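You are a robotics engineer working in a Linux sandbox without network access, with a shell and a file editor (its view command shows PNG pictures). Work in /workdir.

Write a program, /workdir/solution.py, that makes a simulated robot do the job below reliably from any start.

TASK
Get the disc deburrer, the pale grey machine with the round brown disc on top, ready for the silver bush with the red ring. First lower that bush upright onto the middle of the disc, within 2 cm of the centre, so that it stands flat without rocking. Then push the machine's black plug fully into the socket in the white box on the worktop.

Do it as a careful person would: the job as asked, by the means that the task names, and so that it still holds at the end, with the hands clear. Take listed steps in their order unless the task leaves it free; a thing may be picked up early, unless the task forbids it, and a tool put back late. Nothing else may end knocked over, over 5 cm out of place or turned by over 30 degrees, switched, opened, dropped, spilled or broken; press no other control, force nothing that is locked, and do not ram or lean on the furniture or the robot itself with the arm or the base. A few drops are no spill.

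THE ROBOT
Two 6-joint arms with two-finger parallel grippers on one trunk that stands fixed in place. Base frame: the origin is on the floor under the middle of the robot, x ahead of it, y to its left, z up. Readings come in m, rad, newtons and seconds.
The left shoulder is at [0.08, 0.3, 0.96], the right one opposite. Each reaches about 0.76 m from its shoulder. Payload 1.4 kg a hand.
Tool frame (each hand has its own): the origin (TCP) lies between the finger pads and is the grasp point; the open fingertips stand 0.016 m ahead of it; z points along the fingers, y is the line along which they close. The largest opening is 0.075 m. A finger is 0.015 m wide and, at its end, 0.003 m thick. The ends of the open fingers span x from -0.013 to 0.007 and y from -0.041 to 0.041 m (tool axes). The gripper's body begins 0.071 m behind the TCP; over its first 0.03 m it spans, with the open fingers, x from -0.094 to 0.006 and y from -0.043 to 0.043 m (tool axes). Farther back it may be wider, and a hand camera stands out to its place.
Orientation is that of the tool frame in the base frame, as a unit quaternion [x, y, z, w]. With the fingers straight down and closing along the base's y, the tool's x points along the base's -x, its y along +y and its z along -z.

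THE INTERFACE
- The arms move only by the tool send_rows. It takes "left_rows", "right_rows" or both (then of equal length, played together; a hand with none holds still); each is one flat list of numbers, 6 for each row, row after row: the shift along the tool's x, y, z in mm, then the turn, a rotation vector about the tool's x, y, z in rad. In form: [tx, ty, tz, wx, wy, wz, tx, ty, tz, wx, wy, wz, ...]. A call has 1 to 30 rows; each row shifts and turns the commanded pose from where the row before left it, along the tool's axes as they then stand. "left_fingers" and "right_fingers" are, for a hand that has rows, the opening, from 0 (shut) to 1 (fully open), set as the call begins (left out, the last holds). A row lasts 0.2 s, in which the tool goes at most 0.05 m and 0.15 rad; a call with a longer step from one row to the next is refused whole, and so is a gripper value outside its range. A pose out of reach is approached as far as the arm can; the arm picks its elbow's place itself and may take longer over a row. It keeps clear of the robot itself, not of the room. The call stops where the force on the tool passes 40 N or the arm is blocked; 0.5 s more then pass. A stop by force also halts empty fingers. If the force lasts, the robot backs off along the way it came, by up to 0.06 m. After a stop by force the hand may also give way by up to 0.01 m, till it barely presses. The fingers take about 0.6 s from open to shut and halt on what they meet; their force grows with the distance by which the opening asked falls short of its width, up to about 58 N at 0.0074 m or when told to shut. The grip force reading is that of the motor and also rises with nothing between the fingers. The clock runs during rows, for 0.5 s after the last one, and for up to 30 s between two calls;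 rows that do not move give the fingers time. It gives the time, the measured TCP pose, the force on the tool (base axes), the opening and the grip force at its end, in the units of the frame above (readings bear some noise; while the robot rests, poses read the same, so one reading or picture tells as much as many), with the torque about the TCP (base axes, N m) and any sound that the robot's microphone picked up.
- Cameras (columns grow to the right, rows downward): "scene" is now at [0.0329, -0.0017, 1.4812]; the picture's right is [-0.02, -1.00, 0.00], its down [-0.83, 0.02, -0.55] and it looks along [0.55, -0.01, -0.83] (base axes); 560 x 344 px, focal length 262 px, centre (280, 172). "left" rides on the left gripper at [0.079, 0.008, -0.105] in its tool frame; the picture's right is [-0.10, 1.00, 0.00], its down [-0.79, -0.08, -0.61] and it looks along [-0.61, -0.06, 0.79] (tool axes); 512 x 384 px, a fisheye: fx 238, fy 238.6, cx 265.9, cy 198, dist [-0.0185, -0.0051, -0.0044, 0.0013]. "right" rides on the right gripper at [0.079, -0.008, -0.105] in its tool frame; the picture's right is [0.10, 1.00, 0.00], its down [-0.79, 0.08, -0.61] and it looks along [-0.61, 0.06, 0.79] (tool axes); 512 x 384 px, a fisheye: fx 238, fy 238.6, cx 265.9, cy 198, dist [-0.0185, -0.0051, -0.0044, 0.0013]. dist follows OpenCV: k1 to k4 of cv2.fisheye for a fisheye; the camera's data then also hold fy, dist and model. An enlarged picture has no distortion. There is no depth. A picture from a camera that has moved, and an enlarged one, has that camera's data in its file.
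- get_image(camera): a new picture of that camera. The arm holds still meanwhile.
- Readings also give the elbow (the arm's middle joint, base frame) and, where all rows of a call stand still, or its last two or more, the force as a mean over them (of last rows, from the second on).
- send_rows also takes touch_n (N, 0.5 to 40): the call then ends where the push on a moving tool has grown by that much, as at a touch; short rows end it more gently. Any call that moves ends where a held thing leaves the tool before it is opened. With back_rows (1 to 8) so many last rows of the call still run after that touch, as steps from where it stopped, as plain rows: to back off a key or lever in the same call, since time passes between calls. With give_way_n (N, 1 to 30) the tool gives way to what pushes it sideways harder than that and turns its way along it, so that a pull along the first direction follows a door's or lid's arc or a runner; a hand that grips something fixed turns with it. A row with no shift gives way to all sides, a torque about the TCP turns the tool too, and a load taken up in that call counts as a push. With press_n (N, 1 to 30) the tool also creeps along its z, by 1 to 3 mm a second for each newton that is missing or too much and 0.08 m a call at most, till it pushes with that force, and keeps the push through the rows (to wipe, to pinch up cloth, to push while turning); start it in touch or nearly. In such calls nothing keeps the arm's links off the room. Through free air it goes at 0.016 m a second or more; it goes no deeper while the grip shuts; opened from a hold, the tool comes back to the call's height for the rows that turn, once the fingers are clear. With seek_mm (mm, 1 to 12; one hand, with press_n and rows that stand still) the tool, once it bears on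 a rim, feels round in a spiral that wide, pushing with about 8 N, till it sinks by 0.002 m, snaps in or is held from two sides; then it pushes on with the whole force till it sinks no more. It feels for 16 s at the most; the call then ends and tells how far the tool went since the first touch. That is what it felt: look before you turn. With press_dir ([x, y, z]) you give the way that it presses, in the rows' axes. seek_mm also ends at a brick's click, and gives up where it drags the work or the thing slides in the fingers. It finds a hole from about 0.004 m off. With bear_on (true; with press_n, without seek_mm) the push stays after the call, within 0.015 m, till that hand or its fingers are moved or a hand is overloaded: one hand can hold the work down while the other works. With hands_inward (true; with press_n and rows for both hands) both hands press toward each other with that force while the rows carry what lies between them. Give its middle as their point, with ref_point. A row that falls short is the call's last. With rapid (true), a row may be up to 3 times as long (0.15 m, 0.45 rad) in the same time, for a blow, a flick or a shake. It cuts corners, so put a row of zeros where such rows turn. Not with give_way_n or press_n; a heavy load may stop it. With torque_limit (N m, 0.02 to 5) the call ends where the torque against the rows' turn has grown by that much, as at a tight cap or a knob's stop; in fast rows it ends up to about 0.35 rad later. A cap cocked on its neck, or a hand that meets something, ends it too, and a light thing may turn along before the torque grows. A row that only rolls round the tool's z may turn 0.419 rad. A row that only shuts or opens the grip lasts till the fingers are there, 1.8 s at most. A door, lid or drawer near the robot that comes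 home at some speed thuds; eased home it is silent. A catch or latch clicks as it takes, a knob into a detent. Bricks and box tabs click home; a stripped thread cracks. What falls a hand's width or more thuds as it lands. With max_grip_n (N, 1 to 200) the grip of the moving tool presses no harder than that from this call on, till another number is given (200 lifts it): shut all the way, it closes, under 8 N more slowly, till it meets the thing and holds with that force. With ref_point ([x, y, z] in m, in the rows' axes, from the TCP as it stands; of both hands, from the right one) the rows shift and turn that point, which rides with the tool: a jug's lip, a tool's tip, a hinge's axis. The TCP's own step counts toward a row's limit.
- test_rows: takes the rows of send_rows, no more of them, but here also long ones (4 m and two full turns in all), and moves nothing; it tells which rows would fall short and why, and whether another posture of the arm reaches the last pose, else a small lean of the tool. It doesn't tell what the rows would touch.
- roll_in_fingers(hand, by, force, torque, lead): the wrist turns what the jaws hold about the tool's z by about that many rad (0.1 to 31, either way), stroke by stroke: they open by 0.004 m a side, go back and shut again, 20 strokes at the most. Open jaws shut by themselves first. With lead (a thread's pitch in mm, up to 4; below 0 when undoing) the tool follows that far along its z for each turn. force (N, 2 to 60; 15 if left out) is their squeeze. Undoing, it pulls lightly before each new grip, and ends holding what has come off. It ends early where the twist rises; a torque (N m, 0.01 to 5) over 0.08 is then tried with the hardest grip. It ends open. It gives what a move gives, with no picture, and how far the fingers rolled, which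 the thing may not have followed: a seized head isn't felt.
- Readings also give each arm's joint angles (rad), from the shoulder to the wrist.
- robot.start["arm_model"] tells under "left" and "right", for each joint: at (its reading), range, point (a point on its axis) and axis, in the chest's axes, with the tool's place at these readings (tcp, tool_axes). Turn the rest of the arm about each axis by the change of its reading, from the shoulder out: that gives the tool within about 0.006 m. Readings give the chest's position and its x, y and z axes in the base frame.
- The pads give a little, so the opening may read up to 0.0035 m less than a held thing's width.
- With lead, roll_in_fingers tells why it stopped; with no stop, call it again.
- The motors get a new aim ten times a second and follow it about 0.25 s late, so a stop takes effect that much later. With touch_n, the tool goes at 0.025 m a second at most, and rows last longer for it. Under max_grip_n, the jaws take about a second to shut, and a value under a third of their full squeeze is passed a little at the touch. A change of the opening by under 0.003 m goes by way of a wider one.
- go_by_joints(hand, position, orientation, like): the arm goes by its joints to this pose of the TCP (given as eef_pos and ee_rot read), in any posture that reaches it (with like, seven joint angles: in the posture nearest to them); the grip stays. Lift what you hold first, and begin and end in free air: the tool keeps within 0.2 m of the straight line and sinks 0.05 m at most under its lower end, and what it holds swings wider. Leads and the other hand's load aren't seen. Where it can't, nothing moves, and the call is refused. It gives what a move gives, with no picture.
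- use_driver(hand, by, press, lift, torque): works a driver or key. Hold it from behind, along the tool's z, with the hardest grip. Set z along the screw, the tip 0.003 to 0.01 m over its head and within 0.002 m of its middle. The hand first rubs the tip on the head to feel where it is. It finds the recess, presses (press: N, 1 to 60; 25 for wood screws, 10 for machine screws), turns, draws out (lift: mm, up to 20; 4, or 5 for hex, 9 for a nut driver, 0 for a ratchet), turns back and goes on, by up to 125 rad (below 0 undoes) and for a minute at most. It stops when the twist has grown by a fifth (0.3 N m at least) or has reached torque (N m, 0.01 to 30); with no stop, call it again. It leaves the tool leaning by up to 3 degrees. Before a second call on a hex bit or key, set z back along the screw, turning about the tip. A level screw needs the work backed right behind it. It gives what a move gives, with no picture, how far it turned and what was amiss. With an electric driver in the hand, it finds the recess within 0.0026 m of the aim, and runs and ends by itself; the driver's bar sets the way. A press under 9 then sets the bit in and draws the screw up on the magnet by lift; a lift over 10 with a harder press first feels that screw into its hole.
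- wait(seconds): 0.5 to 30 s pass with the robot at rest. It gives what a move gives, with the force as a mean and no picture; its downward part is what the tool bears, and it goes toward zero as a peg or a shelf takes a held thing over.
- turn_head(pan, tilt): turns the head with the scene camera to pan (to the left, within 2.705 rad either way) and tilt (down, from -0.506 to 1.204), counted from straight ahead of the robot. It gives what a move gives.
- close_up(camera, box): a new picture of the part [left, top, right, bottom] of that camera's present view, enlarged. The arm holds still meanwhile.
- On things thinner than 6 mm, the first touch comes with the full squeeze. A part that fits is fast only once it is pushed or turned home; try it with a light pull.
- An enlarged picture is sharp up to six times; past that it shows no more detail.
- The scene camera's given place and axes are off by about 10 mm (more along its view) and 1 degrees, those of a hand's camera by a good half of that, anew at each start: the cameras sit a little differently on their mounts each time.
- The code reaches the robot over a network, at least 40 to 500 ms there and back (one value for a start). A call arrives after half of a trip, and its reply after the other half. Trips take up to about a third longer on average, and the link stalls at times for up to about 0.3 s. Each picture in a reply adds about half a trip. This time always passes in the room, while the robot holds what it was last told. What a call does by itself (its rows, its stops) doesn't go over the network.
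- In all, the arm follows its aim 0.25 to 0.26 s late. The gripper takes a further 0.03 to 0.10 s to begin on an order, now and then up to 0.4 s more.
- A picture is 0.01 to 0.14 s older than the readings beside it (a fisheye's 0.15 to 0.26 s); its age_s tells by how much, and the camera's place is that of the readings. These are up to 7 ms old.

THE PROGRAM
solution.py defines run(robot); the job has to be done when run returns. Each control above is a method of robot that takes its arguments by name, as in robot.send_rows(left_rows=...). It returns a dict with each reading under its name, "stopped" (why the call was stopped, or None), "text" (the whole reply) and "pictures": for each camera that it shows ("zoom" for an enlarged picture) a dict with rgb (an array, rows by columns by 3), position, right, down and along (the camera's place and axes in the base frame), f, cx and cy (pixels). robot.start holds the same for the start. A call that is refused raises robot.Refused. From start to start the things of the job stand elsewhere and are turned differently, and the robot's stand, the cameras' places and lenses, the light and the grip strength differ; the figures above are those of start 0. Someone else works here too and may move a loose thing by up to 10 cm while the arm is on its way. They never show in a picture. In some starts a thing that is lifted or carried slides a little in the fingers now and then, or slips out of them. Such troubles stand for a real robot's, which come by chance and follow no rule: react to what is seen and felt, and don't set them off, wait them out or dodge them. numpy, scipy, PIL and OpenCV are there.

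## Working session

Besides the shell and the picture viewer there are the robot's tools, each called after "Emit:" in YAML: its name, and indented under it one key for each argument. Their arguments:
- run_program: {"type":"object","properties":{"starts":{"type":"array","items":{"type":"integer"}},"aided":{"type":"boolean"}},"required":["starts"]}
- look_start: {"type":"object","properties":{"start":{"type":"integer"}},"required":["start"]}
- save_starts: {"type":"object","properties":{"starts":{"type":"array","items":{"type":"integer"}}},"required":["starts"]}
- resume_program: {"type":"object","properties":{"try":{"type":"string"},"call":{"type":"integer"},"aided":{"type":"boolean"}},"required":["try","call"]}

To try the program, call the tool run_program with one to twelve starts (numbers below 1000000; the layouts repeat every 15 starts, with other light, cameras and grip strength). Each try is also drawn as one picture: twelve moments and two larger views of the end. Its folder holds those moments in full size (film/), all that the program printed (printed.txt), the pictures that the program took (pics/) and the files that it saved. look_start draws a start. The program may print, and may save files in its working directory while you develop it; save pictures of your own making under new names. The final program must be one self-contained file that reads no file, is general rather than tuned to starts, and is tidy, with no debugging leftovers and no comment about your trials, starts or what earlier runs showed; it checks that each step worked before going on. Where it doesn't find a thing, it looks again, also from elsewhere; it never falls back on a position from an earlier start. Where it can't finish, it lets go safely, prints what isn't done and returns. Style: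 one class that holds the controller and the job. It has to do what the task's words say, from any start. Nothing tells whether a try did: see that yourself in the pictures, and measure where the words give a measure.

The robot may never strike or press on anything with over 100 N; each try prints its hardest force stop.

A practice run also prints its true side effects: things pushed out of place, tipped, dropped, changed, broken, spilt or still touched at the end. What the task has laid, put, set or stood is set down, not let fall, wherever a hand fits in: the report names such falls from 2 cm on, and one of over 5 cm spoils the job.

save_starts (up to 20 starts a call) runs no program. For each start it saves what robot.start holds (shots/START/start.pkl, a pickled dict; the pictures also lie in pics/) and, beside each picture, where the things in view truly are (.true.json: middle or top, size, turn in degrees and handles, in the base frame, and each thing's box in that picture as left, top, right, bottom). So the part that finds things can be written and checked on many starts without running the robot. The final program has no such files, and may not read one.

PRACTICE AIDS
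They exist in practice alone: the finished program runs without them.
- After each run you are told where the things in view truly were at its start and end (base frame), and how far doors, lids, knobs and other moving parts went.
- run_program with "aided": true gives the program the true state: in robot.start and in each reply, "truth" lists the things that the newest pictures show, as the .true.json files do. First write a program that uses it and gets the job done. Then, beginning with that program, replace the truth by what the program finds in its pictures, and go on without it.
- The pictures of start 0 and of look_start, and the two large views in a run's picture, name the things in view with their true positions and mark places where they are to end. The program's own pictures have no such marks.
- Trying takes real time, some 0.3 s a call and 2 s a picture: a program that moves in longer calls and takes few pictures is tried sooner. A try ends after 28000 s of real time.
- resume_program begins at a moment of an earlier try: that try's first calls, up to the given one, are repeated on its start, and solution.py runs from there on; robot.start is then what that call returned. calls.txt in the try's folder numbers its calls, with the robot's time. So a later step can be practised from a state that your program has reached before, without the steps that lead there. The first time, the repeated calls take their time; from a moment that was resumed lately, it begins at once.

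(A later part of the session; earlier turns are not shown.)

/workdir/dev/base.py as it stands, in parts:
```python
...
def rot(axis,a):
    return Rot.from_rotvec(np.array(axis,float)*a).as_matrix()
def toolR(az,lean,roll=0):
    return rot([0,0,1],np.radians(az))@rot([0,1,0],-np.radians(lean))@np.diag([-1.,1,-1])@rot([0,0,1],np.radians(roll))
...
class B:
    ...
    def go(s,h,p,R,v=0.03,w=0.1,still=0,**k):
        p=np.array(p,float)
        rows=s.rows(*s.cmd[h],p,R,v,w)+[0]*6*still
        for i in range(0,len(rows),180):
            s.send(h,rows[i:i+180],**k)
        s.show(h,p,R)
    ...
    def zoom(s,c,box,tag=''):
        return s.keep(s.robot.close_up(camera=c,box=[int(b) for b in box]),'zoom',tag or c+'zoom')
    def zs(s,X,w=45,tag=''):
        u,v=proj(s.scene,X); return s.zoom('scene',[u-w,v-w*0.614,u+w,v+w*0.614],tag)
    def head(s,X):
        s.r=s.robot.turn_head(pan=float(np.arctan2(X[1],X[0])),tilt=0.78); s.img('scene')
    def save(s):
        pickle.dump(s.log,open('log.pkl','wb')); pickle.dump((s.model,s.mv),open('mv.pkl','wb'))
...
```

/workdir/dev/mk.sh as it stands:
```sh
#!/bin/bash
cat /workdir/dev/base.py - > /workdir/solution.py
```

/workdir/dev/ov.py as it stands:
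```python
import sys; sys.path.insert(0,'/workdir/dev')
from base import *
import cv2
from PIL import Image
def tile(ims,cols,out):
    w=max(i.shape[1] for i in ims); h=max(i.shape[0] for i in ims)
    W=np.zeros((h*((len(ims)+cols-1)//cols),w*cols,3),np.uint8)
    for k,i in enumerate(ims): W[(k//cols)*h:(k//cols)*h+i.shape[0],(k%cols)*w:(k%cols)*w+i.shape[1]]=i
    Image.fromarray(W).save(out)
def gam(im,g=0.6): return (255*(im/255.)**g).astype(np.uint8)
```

View /workdir/dev/t.png

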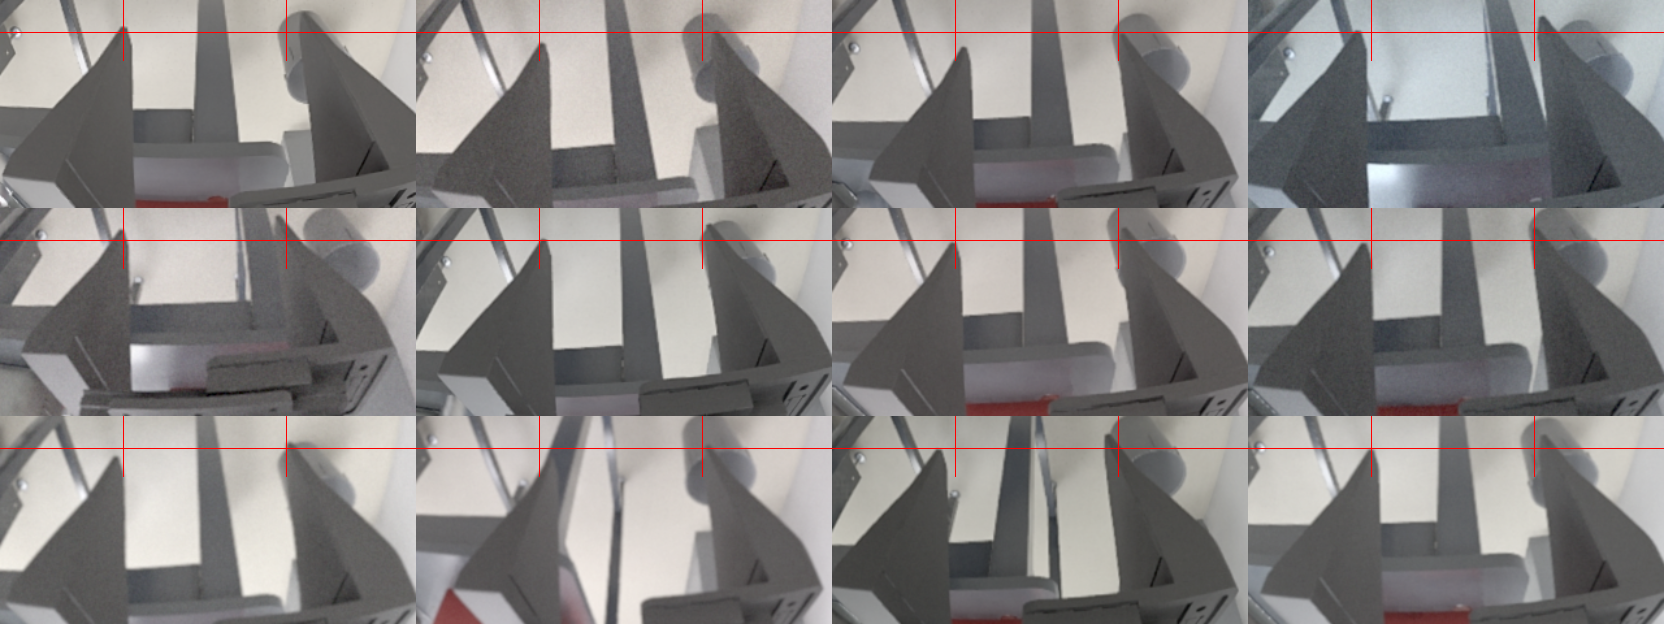

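```bash
cd /workdir; dev/mk.sh <<'EOF'
def run(robot):
    b=B(robot); T=b.T; b.quiet=True
    S=np.array(T['socket']['centre']); P=np.array(T['disc deburrer plug']['centre'])
    D=np.array(T['abrasive disc']['centre']); U=np.array(T['red-ringed short bush']['centre'])
    b.head(D); b.zs(D+[0,0.02,-0.04],125,'all'); b.zs((S+P)/2,45,'plug')
    h='right'
    b.go(h,[0.38,-0.3,0.98],toolR(0,15))
    b.go(h,[0.48,-0.25,1.08],toolR(0,70)); b.zoom(h,[166,100,366,300],'rcal')
    b.go(h,[S[0],S[1]-0.02,1.02],toolR(0,38),f=0.75); b.zoom(h,[156,10,376,230],'rlook')
    b.go(h,[P[0]-0.03,P[1],0.975],toolR(10,45)); b.zoom(h,[166,10,366,210],'rpre')
    h='left'
    b.go(h,[0.36,0.3,0.98],toolR(0,15))
    b.go(h,[0.45,0.25,1.08],toolR(-25,70)); b.zoom(h,[166,100,366,300],'lcal')
    u=rot([0,0,1],np.radians(-15))[:,0]
    b.go(h,np.r_[U[:2],0.99]-0.05*u,toolR(-15,50),f=0.7); b.zoom(h,[166,30,366,230],'llook')
    b.go(h,np.r_[U[:2],0.94]-0.05*u,toolR(-15,50)); b.zoom(h,[186,70,346,230],'lpre')
    b.save()
EOF
```

```text
(no output)
```

Emit:
run_program:
  starts: [15,16,17,20,21,23,24,26,28,29]
  aided: true

```text
start 15: the program ran to its end; ended at 20 s after 18 calls; force stops 0; side effects: none; picture: runs/012_start15/film.png
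truly, at the start (base frame, m): red-ringed short bush middle [0.512, 0.123, 0.899], turned 118.0 degrees; abrasive disc middle [0.597, 0.0, 0.961], turned to 0.0 degrees (shut 0.0, open 360.0); disc deburrer plug middle [0.632, -0.117, 0.891], turned -1.0 degrees; socket middle [0.557, -0.147, 0.898], turned 90.0 degrees; reject bin middle [0.64, 0.26, 0.915], turned 90.0 degrees; disc deburrer cord middle [0.642, -0.142, 0.889]; suction head middle [0.595, -0.53, 0.89], turned 90.0 degrees; vent button middle [0.595, -0.53, 0.922], slid to -0.0 (shut 0.0, open 0.003); machined bush middle [0.8, -0.142, 0.902], turned 90.0 degrees; finished part carrier middle [0.8, -0.11, 0.876], turned 90.0 degrees
truly, at the end (base frame, m): red-ringed short bush middle [0.512, 0.123, 0.899], turned 118.0 degrees; abrasive disc middle [0.597, 0.0, 0.961], turned to 0.0 degrees (shut 0.0, open 360.0); disc deburrer plug middle [0.632, -0.117, 0.891], turned -1.0 degrees; socket middle [0.557, -0.147, 0.898], turned 90.0 degrees; disc deburrer cord middle [0.642, -0.142, 0.889]; brass chip middle [0.605, 0.165, 0.871], turned 168.0 degrees; brass chip middle [0.616, 0.14, 0.871], turned 65.0 degrees; brass chip middle [0.625, 0.158, 0.871], turned -39.0 degrees; brass chip middle [0.635, 0.138, 0.871], turned 75.0 degrees; brass chip middle [0.644, 0.168, 0.871], turned 138.0 degrees; brass chip middle [0.657, 0.144, 0.871], turned -51.0 degrees; brass chip middle [0.663, 0.166, 0.871], turned -137.0 degrees; reject bin middle [0.64, 0.26, 0.915], turned 90.0 degrees; machined bush middle [0.8, -0.142, 0.902], turned 90.0 degrees; brass chip middle [0.673, 0.138, 0.871], turned -98.0 degrees; finished part carrier middle [0.8, -0.11, 0.876], turned 90.0 degrees
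truly, parts that move: abrasive disc turns from 0 (shut) to 360 (open) degrees: 0 at the start, 0 to 0 on the way, 0 at the end; vent button slides from 0 (shut) to 3 (open) mm: -0 at the start, -0 to -0 on the way, -0 at the end

start 16: the program ran to its end; ended at 17 s after 18 calls; force stops 0; side effects: none; picture: runs/012_start16/film.png
truly, at the start (base frame, m): red-ringed short bush middle [0.561, 0.149, 0.899], turned 23.0 degrees; abrasive disc middle [0.647, 0.0, 0.961], turned to 0.0 degrees (shut 0.0, open 360.0); disc deburrer plug middle [0.68, -0.16, 0.891], turned -9.0 degrees; socket middle [0.607, -0.147, 0.898], turned 90.0 degrees; reject bin middle [0.69, 0.26, 0.915], turned 90.0 degrees; suction head middle [0.645, -0.53, 0.89], turned 90.0 degrees; vent button middle [0.645, -0.53, 0.922], slid to -0.0 (shut 0.0, open 0.003)
truly, at the end (base frame, m): red-ringed short bush middle [0.561, 0.149, 0.899], turned 23.0 degrees; abrasive disc middle [0.647, 0.0, 0.961], turned to 0.0 degrees (shut 0.0, open 360.0); disc deburrer plug middle [0.68, -0.16, 0.891], turned -9.0 degrees; socket middle [0.607, -0.147, 0.898], turned 90.0 degrees; disc deburrer cord middle [0.689, -0.145, 0.889]; brass chip middle [0.655, 0.165, 0.871], turned 168.0 degrees; brass chip middle [0.675, 0.158, 0.871], turned -39.0 degrees; brass chip middle [0.694, 0.168, 0.871], turned 138.0 degrees; reject bin middle [0.69, 0.26, 0.915], turned 90.0 degrees; brass chip middle [0.707, 0.144, 0.871], turned -51.0 degrees; machined bush middle [0.85, -0.142, 0.902], turned 90.0 degrees; brass chip middle [0.713, 0.166, 0.871], turned -137.0 degrees; finished part carrier middle [0.85, -0.11, 0.876], turned 90.0 degrees; brass chip middle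 [0.723, 0.138, 0.871], turned -98.0 degrees; brass chip middle [0.733, 0.16, 0.871], turned 153.0 degrees; brass chip middle [0.743, 0.139, 0.871], turned 119.0 degrees
truly, parts that move: abrasive disc turns from 0 (shut) to 360 (open) degrees: 0 at the start, 0 to 0 on the way, 0 at the end; vent button slides from 0 (shut) to 3 (open) mm: -0 at the start, -0 to -0 on the way, -0 at the end

start 17: the program ran to its end; ended at 19 s after 18 calls; force stops 0; side effects: none; picture: runs/012_start17/film.png
truly, at the start (base frame, m): red-ringed short bush middle [0.558, 0.12, 0.899], turned -127.0 degrees; abrasive disc middle [0.597, 0.0, 0.961], turned to 0.0 degrees (shut 0.0, open 360.0); disc deburrer plug middle [0.666, -0.14, 0.891], turned 35.0 degrees; socket middle [0.557, -0.147, 0.898], turned 90.0 degrees; reject bin middle [0.64, 0.26, 0.915], turned 90.0 degrees; suction head middle [0.595, -0.53, 0.89], turned 90.0 degrees; vent button middle [0.595, -0.53, 0.922], slid to -0.0 (shut 0.0, open 0.003); disc deburrer cord middle [0.667, -0.144, 0.888]; machined bush middle [0.8, -0.142, 0.902], turned 90.0 degrees; finished part carrier middle [0.8, -0.11, 0.876], turned 90.0 degrees
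truly, at the end (base frame, m): red-ringed short bush middle [0.558, 0.12, 0.899], turned -127.0 degrees; abrasive disc middle [0.597, 0.0, 0.961], turned to 0.0 degrees (shut 0.0, open 360.0); disc deburrer plug middle [0.666, -0.14, 0.891], turned 35.0 degrees; socket middle [0.557, -0.147, 0.898], turned 90.0 degrees; disc deburrer cord middle [0.667, -0.144, 0.888]; brass chip middle [0.605, 0.165, 0.871], turned 168.0 degrees; brass chip middle [0.616, 0.14, 0.871], turned 65.0 degrees; brass chip middle [0.625, 0.158, 0.871], turned -39.0 degrees; brass chip middle [0.635, 0.138, 0.871], turned 75.0 degrees; brass chip middle [0.644, 0.168, 0.871], turned 138.0 degrees; brass chip middle [0.657, 0.144, 0.871], turned -51.0 degrees; brass chip middle [0.663, 0.166, 0.871], turned -137.0 degrees; brass chip middle [0.673, 0.138, 0.871], turned -98.0 degrees; reject bin middle [0.64, 0.26, 0.915], turned 90.0 degrees; machined bush middle [0.8, -0.142, 0.902], turned 90.0 degrees; brass chip middle [0.683, 0.16, 0.871], turned 153.0 degrees
truly, parts that move: abrasive disc turns from 0 (shut) to 360 (open) degrees: 0 at the start, 0 to 0 on the way, 0 at the end; vent button slides from 0 (shut) to 3 (open) mm: -0 at the start, -0 to -0 on the way, -0 at the end; parts scale tare button slides from 0 (shut) to 2 (open) mm: -0 at the start, -0 to -0 on the way, -0 at the end

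start 20: the program ran to its end; ended at 20 s after 18 calls; force stops 0; side effects: none; picture: runs/012_start20/film.png
truly, at the start (base frame, m): red-ringed short bush middle [0.561, 0.119, 0.899], turned -80.0 degrees; abrasive disc middle [0.647, 0.0, 0.961], turned to 0.0 degrees (shut 0.0, open 360.0); disc deburrer plug middle [0.688, -0.166, 0.891], turned -129.0 degrees; socket middle [0.607, -0.147, 0.898], turned 90.0 degrees; reject bin middle [0.69, 0.26, 0.915], turned 90.0 degrees; disc deburrer cord middle [0.665, -0.113, 0.901]; suction head middle [0.645, -0.53, 0.89], turned 90.0 degrees; vent button middle [0.645, -0.53, 0.922], slid to -0.0 (shut 0.0, open 0.003)
truly, at the end (base frame, m): red-ringed short bush middle [0.561, 0.119, 0.899], turned -80.0 degrees; abrasive disc middle [0.647, 0.0, 0.961], turned to 0.0 degrees (shut 0.0, open 360.0); disc deburrer plug middle [0.688, -0.166, 0.891], turned -129.0 degrees; socket middle [0.607, -0.147, 0.898], turned 90.0 degrees; disc deburrer cord middle [0.665, -0.113, 0.901]; brass chip middle [0.655, 0.165, 0.871], turned 168.0 degrees; brass chip middle [0.666, 0.14, 0.871], turned 65.0 degrees; brass chip middle [0.675, 0.158, 0.871], turned -39.0 degrees; brass chip middle [0.685, 0.138, 0.871], turned 75.0 degrees; brass chip middle [0.694, 0.168, 0.871], turned 138.0 degrees; brass chip middle [0.707, 0.144, 0.871], turned -51.0 degrees; machined bush middle [0.85, -0.142, 0.902], turned 90.0 degrees; brass chip middle [0.713, 0.166, 0.871], turned -137.0 degrees; reject bin middle [0.69, 0.26, 0.915], turned 90.0 degrees; brass chip middle [0.723, 0.138, 0.871], turned -98.0 degrees; finished part carrier middle [0.85, -0.11, 0.876], turned 90.0 degrees
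truly, parts that move: abrasive disc turns from 0 (shut) to 360 (open) degrees: 0 at the start, 0 to 0 on the way, 0 at the end; vent button slides from 0 (shut) to 3 (open) mm: -0 at the start, -0 to -0 on the way, -0 at the end

start 21: the program ran to its end; ended at 20 s after 18 calls; force stops 0; side effects: none; picture: runs/012_start21/film.png
truly, at the start (base frame, m): red-ringed short bush middle [0.577, 0.139, 0.899], turned 96.0 degrees; abrasive disc middle [0.597, 0.0, 0.961], turned to 0.0 degrees (shut 0.0, open 360.0); disc deburrer plug middle [0.652, -0.14, 0.891], turned 154.0 degrees; socket middle [0.557, -0.147, 0.898], turned 90.0 degrees; reject bin middle [0.64, 0.26, 0.915], turned 90.0 degrees; suction head middle [0.595, -0.53, 0.89], turned 90.0 degrees; vent button middle [0.595, -0.53, 0.922], slid to -0.0 (shut 0.0, open 0.003); disc deburrer cord middle [0.656, -0.115, 0.887]; machined bush middle [0.8, -0.142, 0.902], turned 90.0 degrees; finished part carrier middle [0.8, -0.11, 0.876], turned 90.0 degrees
truly, at the end (base frame, m): red-ringed short bush middle [0.577, 0.139, 0.899], turned 96.0 degrees; abrasive disc middle [0.597, 0.0, 0.961], turned to 0.0 degrees (shut 0.0, open 360.0); disc deburrer plug middle [0.652, -0.14, 0.891], turned 154.0 degrees; socket middle [0.557, -0.147, 0.898], turned 90.0 degrees; disc deburrer cord middle [0.656, -0.115, 0.887]; brass chip middle [0.605, 0.165, 0.871], turned 168.0 degrees; brass chip middle [0.625, 0.158, 0.871], turned -39.0 degrees; brass chip middle [0.644, 0.168, 0.871], turned 138.0 degrees; brass chip middle [0.657, 0.144, 0.871], turned -51.0 degrees; brass chip middle [0.663, 0.166, 0.871], turned -137.0 degrees; reject bin middle [0.64,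 0.26, 0.915], turned 90.0 degrees; brass chip middle [0.683, 0.16, 0.871], turned 153.0 degrees; brass chip middle [0.693, 0.139, 0.871], turned 119.0 degrees; machined bush middle [0.8, -0.142, 0.902], turned 90.0 degrees; finished part carrier middle [0.8, -0.11, 0.876], turned 90.0 degrees; machined bush middle [0.868, -0.142, 0.902], turned 90.0 degrees
truly, parts that move: abrasive disc turns from 0 (shut) to 360 (open) degrees: 0 at the start, 0 to 0 on the way, 0 at the end; vent button slides from 0 (shut) to 3 (open) mm: -0 at the start, -0 to -0 on the way, -0 at the end

start 23: the program ran to its end; ended at 25 s after 18 calls; force stops 0; side effects: none; picture: runs/012_start23/film.png
truly, at the start (base frame, m): red-ringed short bush middle [0.485, 0.13, 0.899], turned 33.0 degrees; abrasive disc middle [0.547, 0.0, 0.961], turned to 0.0 degrees (shut 0.0, open 360.0); disc deburrer plug middle [0.592, -0.152, 0.892], turned -133.0 degrees; socket middle [0.507, -0.147, 0.898], turned 90.0 degrees; disc deburrer cord middle [0.59, -0.129, 0.891]; suction head middle [0.545, -0.53, 0.89], turned 90.0 degrees; vent button middle [0.545, -0.53, 0.922], slid to -0.0 (shut 0.0, open 0.003); reject bin middle [0.59, 0.26, 0.915], turned 90.0 degrees; machined bush middle [0.75, -0.142, 0.902], turned 90.0 degrees; finished part carrier middle [0.75, -0.11, 0.876], turned 90.0 degrees; square cover plate middle [0.826, -0.31, 0.871], turned 86.0 degrees; square cover plate middle [0.828, -0.415, 0.871], turned 91.0 degrees; black nest plate middle [0.449, -0.737, 0.8], turned 90.0 degrees; machined bush middle [0.818, -0.142, 0.902], turned 90.0 degrees
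truly, at the end (base frame, m): red-ringed short bush middle [0.521, 0.169, 0.899], turned 33.0 degrees; abrasive disc middle [0.547, 0.0, 0.961], turned to 0.0 degrees (shut 0.0, open 360.0); disc deburrer plug middle [0.592, -0.152, 0.892], turned -133.0 degrees; socket middle [0.507, -0.147, 0.898], turned 90.0 degrees; disc deburrer cord middle [0.59, -0.129, 0.891]; brass chip middle [0.566, 0.14, 0.871], turned 65.0 degrees; brass chip middle [0.585, 0.138, 0.871], turned 75.0 degrees; reject bin middle [0.59, 0.26, 0.915], turned 90.0 degrees; machined bush middle [0.75, -0.142, 0.902], turned 90.0 degrees; finished part carrier middle [0.75, -0.11, 0.876], turned 90.0 degrees; machined bush middle [0.818, -0.142, 0.902], turned 90.0 degrees; machined bush middle [0.818, -0.077, 0.902], turned 90.0 degrees; square cover plate middle [0.826, -0.31, 0.871], turned 86.0 degrees; parts scale middle [0.82, 0.09, 0.879], turned 90.0 degrees; square cover plate middle [0.828, -0.415, 0.871], turned 91.0 degrees; lid middle [0.83, 0.27, 0.933], turned 90.0 degrees
truly, parts that move: abrasive disc turns from 0 (shut) to 360 (open) degrees: 0 at the start, 0 to 0 on the way, 0 at the end; vent button slides from 0 (shut) to 3 (open) mm: -0 at the start, -0 to -0 on the way, -0 at the end

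start 24: the program ran to its end; ended at 21 s after 18 calls; force stops 0; side effects: none; picture: runs/012_start24/film.png
truly, at the start (base frame, m): red-ringed short bush middle [0.541, 0.029, 0.899], turned 176.0 degrees; abrasive disc middle [0.597, -0.1, 0.961], turned to 0.0 degrees (shut 0.0, open 360.0); disc deburrer plug middle [0.66, -0.245, 0.891], turned -27.0 degrees; socket middle [0.557, -0.247, 0.898], turned 90.0 degrees; disc deburrer cord middle [0.649, -0.238, 0.887]; reject bin middle [0.64, 0.16, 0.915], turned 90.0 degrees; suction head middle [0.595, -0.63, 0.89], turned 90.0 degrees; vent button middle [0.595, -0.63, 0.922], slid to -0.0 (shut 0.0, open 0.003); machined bush middle [0.8, -0.242, 0.902], turned 90.0 degrees; finished part carrier middle [0.8, -0.21, 0.876], turned 90.0 degrees
truly, at the end (base frame, m): red-ringed short bush middle [0.541, 0.029, 0.899], turned 176.0 degrees; abrasive disc middle [0.597, -0.1, 0.961], turned to 0.0 degrees (shut 0.0, open 360.0); disc deburrer plug middle [0.66, -0.245, 0.891], turned -27.0 degrees; socket middle [0.557, -0.247, 0.898], turned 90.0 degrees; disc deburrer cord middle [0.649, -0.238, 0.887]; brass chip middle [0.605, 0.065, 0.871], turned 168.0 degrees; brass chip middle [0.616, 0.04, 0.871], turned 65.0 degrees; brass chip middle [0.625, 0.058, 0.871], turned -39.0 degrees; brass chip middle [0.635, 0.038, 0.871], turned 75.0 degrees; brass chip middle [0.644, 0.068, 0.871], turned 138.0 degrees; brass chip middle [0.657, 0.044, 0.871], turned -51.0 degrees; machined bush middle [0.8, -0.242, 0.902], turned 90.0 degrees; brass chip middle [0.663, 0.066, 0.871], turned -137.0 degrees; reject bin middle [0.64, 0.16, 0.915], turned 90.0 degrees; brass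 chip middle [0.673, 0.038, 0.871], turned -98.0 degrees; finished part carrier middle [0.8, -0.21, 0.876], turned 90.0 degrees
truly, parts that move: abrasive disc turns from 0 (shut) to 360 (open) degrees: 0 at the start, 0 to 0 on the way, 0 at the end; vent button slides from 0 (shut) to 3 (open) mm: -0 at the start, -0 to -0 on the way, -0 at the end

start 26: the program ran to its end; ended at 18 s after 18 calls; force stops 0; side effects: none; picture: runs/012_start26/film.png
truly, at the start (base frame, m): red-ringed short bush middle [0.511, 0.219, 0.899], turned 3.0 degrees; abrasive disc middle [0.597, 0.0, 0.961], turned to 0.0 degrees (shut 0.0, open 360.0); disc deburrer plug middle [0.666, -0.121, 0.891], turned -148.0 degrees; socket middle [0.557, -0.147, 0.898], turned 90.0 degrees; reject bin middle [0.64, 0.26, 0.915], turned 90.0 degrees; disc deburrer cord middle [0.642, -0.119, 0.892]; suction head middle [0.595, -0.53, 0.89], turned 90.0 degrees; vent button middle [0.595, -0.53, 0.922], slid to -0.0 (shut 0.0, open 0.003); machined bush middle [0.8, -0.142, 0.902], turned 90.0 degrees; finished part carrier middle [0.8, -0.11, 0.876], turned 90.0 degrees
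truly, at the end (base frame, m): red-ringed short bush middle [0.543, 0.158, 0.899], turned -1.0 degrees; abrasive disc middle [0.597, 0.0, 0.961], turned to 0.0 degrees (shut 0.0, open 360.0); disc deburrer plug middle [0.666, -0.121, 0.891], turned -148.0 degrees; socket middle [0.557, -0.147, 0.898], turned 90.0 degrees; disc deburrer cord middle [0.642, -0.119, 0.892]; machined bush middle [0.8, -0.142, 0.902], turned 90.0 degrees; reject bin middle [0.64, 0.26, 0.915], turned 90.0 degrees; finished part carrier middle [0.8, -0.11, 0.876], turned 90.0 degrees; brass chip middle [0.644, 0.168, 0.871], turned 138.0 degrees; brass chip middle [0.663, 0.166, 0.871], turned -137.0 degrees; machined bush middle [0.868, -0.142, 0.902], turned 90.0 degrees; brass chip middle [0.683, 0.16, 0.871], turned 153.0 degrees; machined bush middle [0.868, -0.077, 0.902], turned 90.0 degrees; square cover plate middle [0.876, -0.31, 0.871], turned 86.0 degrees; parts scale middle [0.87, 0.09, 0.879], turned 90.0 degrees; square cover plate middle [0.878, -0.415, 0.871], turned 91.0 degrees
truly, parts that move: abrasive disc turns from 0 (shut) to 360 (open) degrees: 0 at the start, 0 to 0 on the way, 0 at the end; vent button slides from 0 (shut) to 3 (open) mm: -0 at the start, -0 to -0 on the way, -0 at the end; parts scale tare button slides from 0 (shut) to 2 (open) mm: -0 at the start, -0 to -0 on the way, -0 at the end

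start 28: the program ran to its end; ended at 26 s after 18 calls; force stops 0; side effects: none; picture: runs/012_start28/film.png
truly, at the start (base frame, m): red-ringed short bush middle [0.568, 0.098, 0.899], turned 152.0 degrees; abrasive disc middle [0.647, -0.05, 0.961], turned to 0.0 degrees (shut 0.0, open 360.0); disc deburrer plug middle [0.713, -0.201, 0.891], turned 3.0 degrees; socket middle [0.607, -0.197, 0.898], turned 90.0 degrees; reject bin middle [0.69, 0.21, 0.915], turned 90.0 degrees; disc deburrer cord middle [0.709, -0.199, 0.887]; suction head middle [0.645, -0.58, 0.89], turned 90.0 degrees; vent button middle [0.645, -0.58, 0.922], slid to -0.0 (shut 0.0, open 0.003)
truly, at the end (base frame, m): red-ringed short bush middle [0.568, 0.098, 0.899], turned 152.0 degrees; abrasive disc middle [0.647, -0.05, 0.961], turned to 0.0 degrees (shut 0.0, open 360.0); disc deburrer plug middle [0.713, -0.201, 0.891], turned 3.0 degrees; socket middle [0.607, -0.197, 0.898], turned 90.0 degrees; disc deburrer cord middle [0.709, -0.199, 0.887]; brass chip middle [0.655, 0.115, 0.871], turned 168.0 degrees; brass chip middle [0.675, 0.108, 0.871], turned -39.0 degrees; brass chip middle [0.685, 0.088, 0.871], turned 75.0 degrees; brass chip middle [0.694, 0.118, 0.871], turned 138.0 degrees; reject bin middle [0.69, 0.21, 0.915], turned 90.0 degrees; machined bush middle [0.85, -0.192, 0.902], turned 90.0 degrees; brass chip middle [0.707, 0.094, 0.871], turned -51.0 degrees; brass chip middle [0.713, 0.116, 0.871], turned -137.0 degrees; finished part carrier middle [0.85, -0.16, 0.876], turned 90.0 degrees; brass chip middle [0.723, 0.088, 0.871], turned -98.0 degrees; brass chip middle [0.733, 0.11, 0.871], turned 153.0 degrees
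truly, parts that move: abrasive disc turns from 0 (shut) to 360 (open) degrees: 0 at the start, 0 to 0 on the way, 0 at the end; vent button slides from 0 (shut) to 3 (open) mm: -0 at the start, -0 to -0 on the way, -0 at the end
right hand out of reach, approached as far as the arm can row 3 (row 3: the arm is stretched; short by 0.01 m and 0.017 rad)

start 29: the program ran to its end; ended at 17 s after 18 calls; force stops 0; side effects: none; picture: runs/012_start29/film.png
truly, at the start (base frame, m): red-ringed short bush middle [0.5, 0.163, 0.899], turned 71.0 degrees; abrasive disc middle [0.547, 0.0, 0.961], turned to 0.0 degrees (shut 0.0, open 360.0); disc deburrer plug middle [0.594, -0.179, 0.891], turned -77.0 degrees; socket middle [0.507, -0.147, 0.898], turned 90.0 degrees; disc deburrer cord middle [0.583, -0.143, 0.89]; suction head middle [0.545, -0.53, 0.89], turned 90.0 degrees; vent button middle [0.545, -0.53, 0.922], slid to -0.0 (shut 0.0, open 0.003); reject bin middle [0.59, 0.26, 0.915], turned 90.0 degrees; machined bush middle [0.75, -0.142, 0.902], turned 90.0 degrees; finished part carrier middle [0.75, -0.11, 0.876], turned 90.0 degrees; square cover plate middle [0.826, -0.31, 0.871], turned 86.0 degrees; square cover plate middle [0.828, -0.415, 0.871], turned 91.0 degrees; black nest plate middle [0.449, -0.737, 0.8], turned 90.0 degrees; machined bush middle [0.818, -0.142, 0.902], turned 90.0 degrees
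truly, at the end (base frame, m): red-ringed short bush middle [0.533, 0.135, 0.899], turned 74.0 degrees; abrasive disc middle [0.547, 0.0, 0.961], turned to 0.0 degrees (shut 0.0, open 360.0); disc deburrer plug middle [0.594, -0.179, 0.891], turned -77.0 degrees; socket middle [0.507, -0.147, 0.898], turned 90.0 degrees; disc deburrer cord middle [0.583, -0.143, 0.89]; brass chip middle [0.555, 0.165, 0.871], turned 168.0 degrees; brass chip middle [0.575, 0.158, 0.871], turned -39.0 degrees; brass chip middle [0.594, 0.168, 0.871], turned 138.0 degrees; reject bin middle [0.59, 0.26, 0.915], turned 90.0 degrees; brass chip middle [0.607, 0.144, 0.871], turned -51.0 degrees; brass chip middle [0.613, 0.166, 0.871], turned -137.0 degrees; brass chip middle [0.623, 0.138, 0.871], turned -98.0 degrees; machined bush middle [0.75, -0.142, 0.902], turned 90.0 degrees; brass chip middle [0.633, 0.16, 0.871], turned 153.0 degrees; brass chip middle [0.643, 0.139, 0.871], turned 119.0 degrees; finished part carrier middle [0.75, -0.11, 0.876], turned 90.0 degrees
truly, parts that move: abrasive disc turns from 0 (shut) to 360 (open) degrees: 0 at the start, 0 to 0 on the way, 0 at the end; vent button slides from 0 (shut) to 3 (open) mm: -0 at the start, -0 to -0 on the way, -0 at the end
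```

```bash
cd /workdir; python3 - <<'EOF'
import sys; sys.path.insert(0,'dev')
from ov import *
ims=[]
for s in(20,26):
    L=pickle.load(open(f'runs/012_start{s}/log.pkl','rb'))
    for p in L:
        if p['tag'] in('all','rcal','rlook','rpre','lcal','llook') or (p['tag']=='lpre' and s==20):
            if s==26 and p['tag'] in('rcal',): continue
            im=p['rgb']; k=400/im.shape[1]
            ims.append(cv2.resize(im,None,fx=k,fy=k,interpolation=cv2.INTER_AREA))
tile(ims,4,'dev/t.png')
EOF
```

```text
(no output)
```

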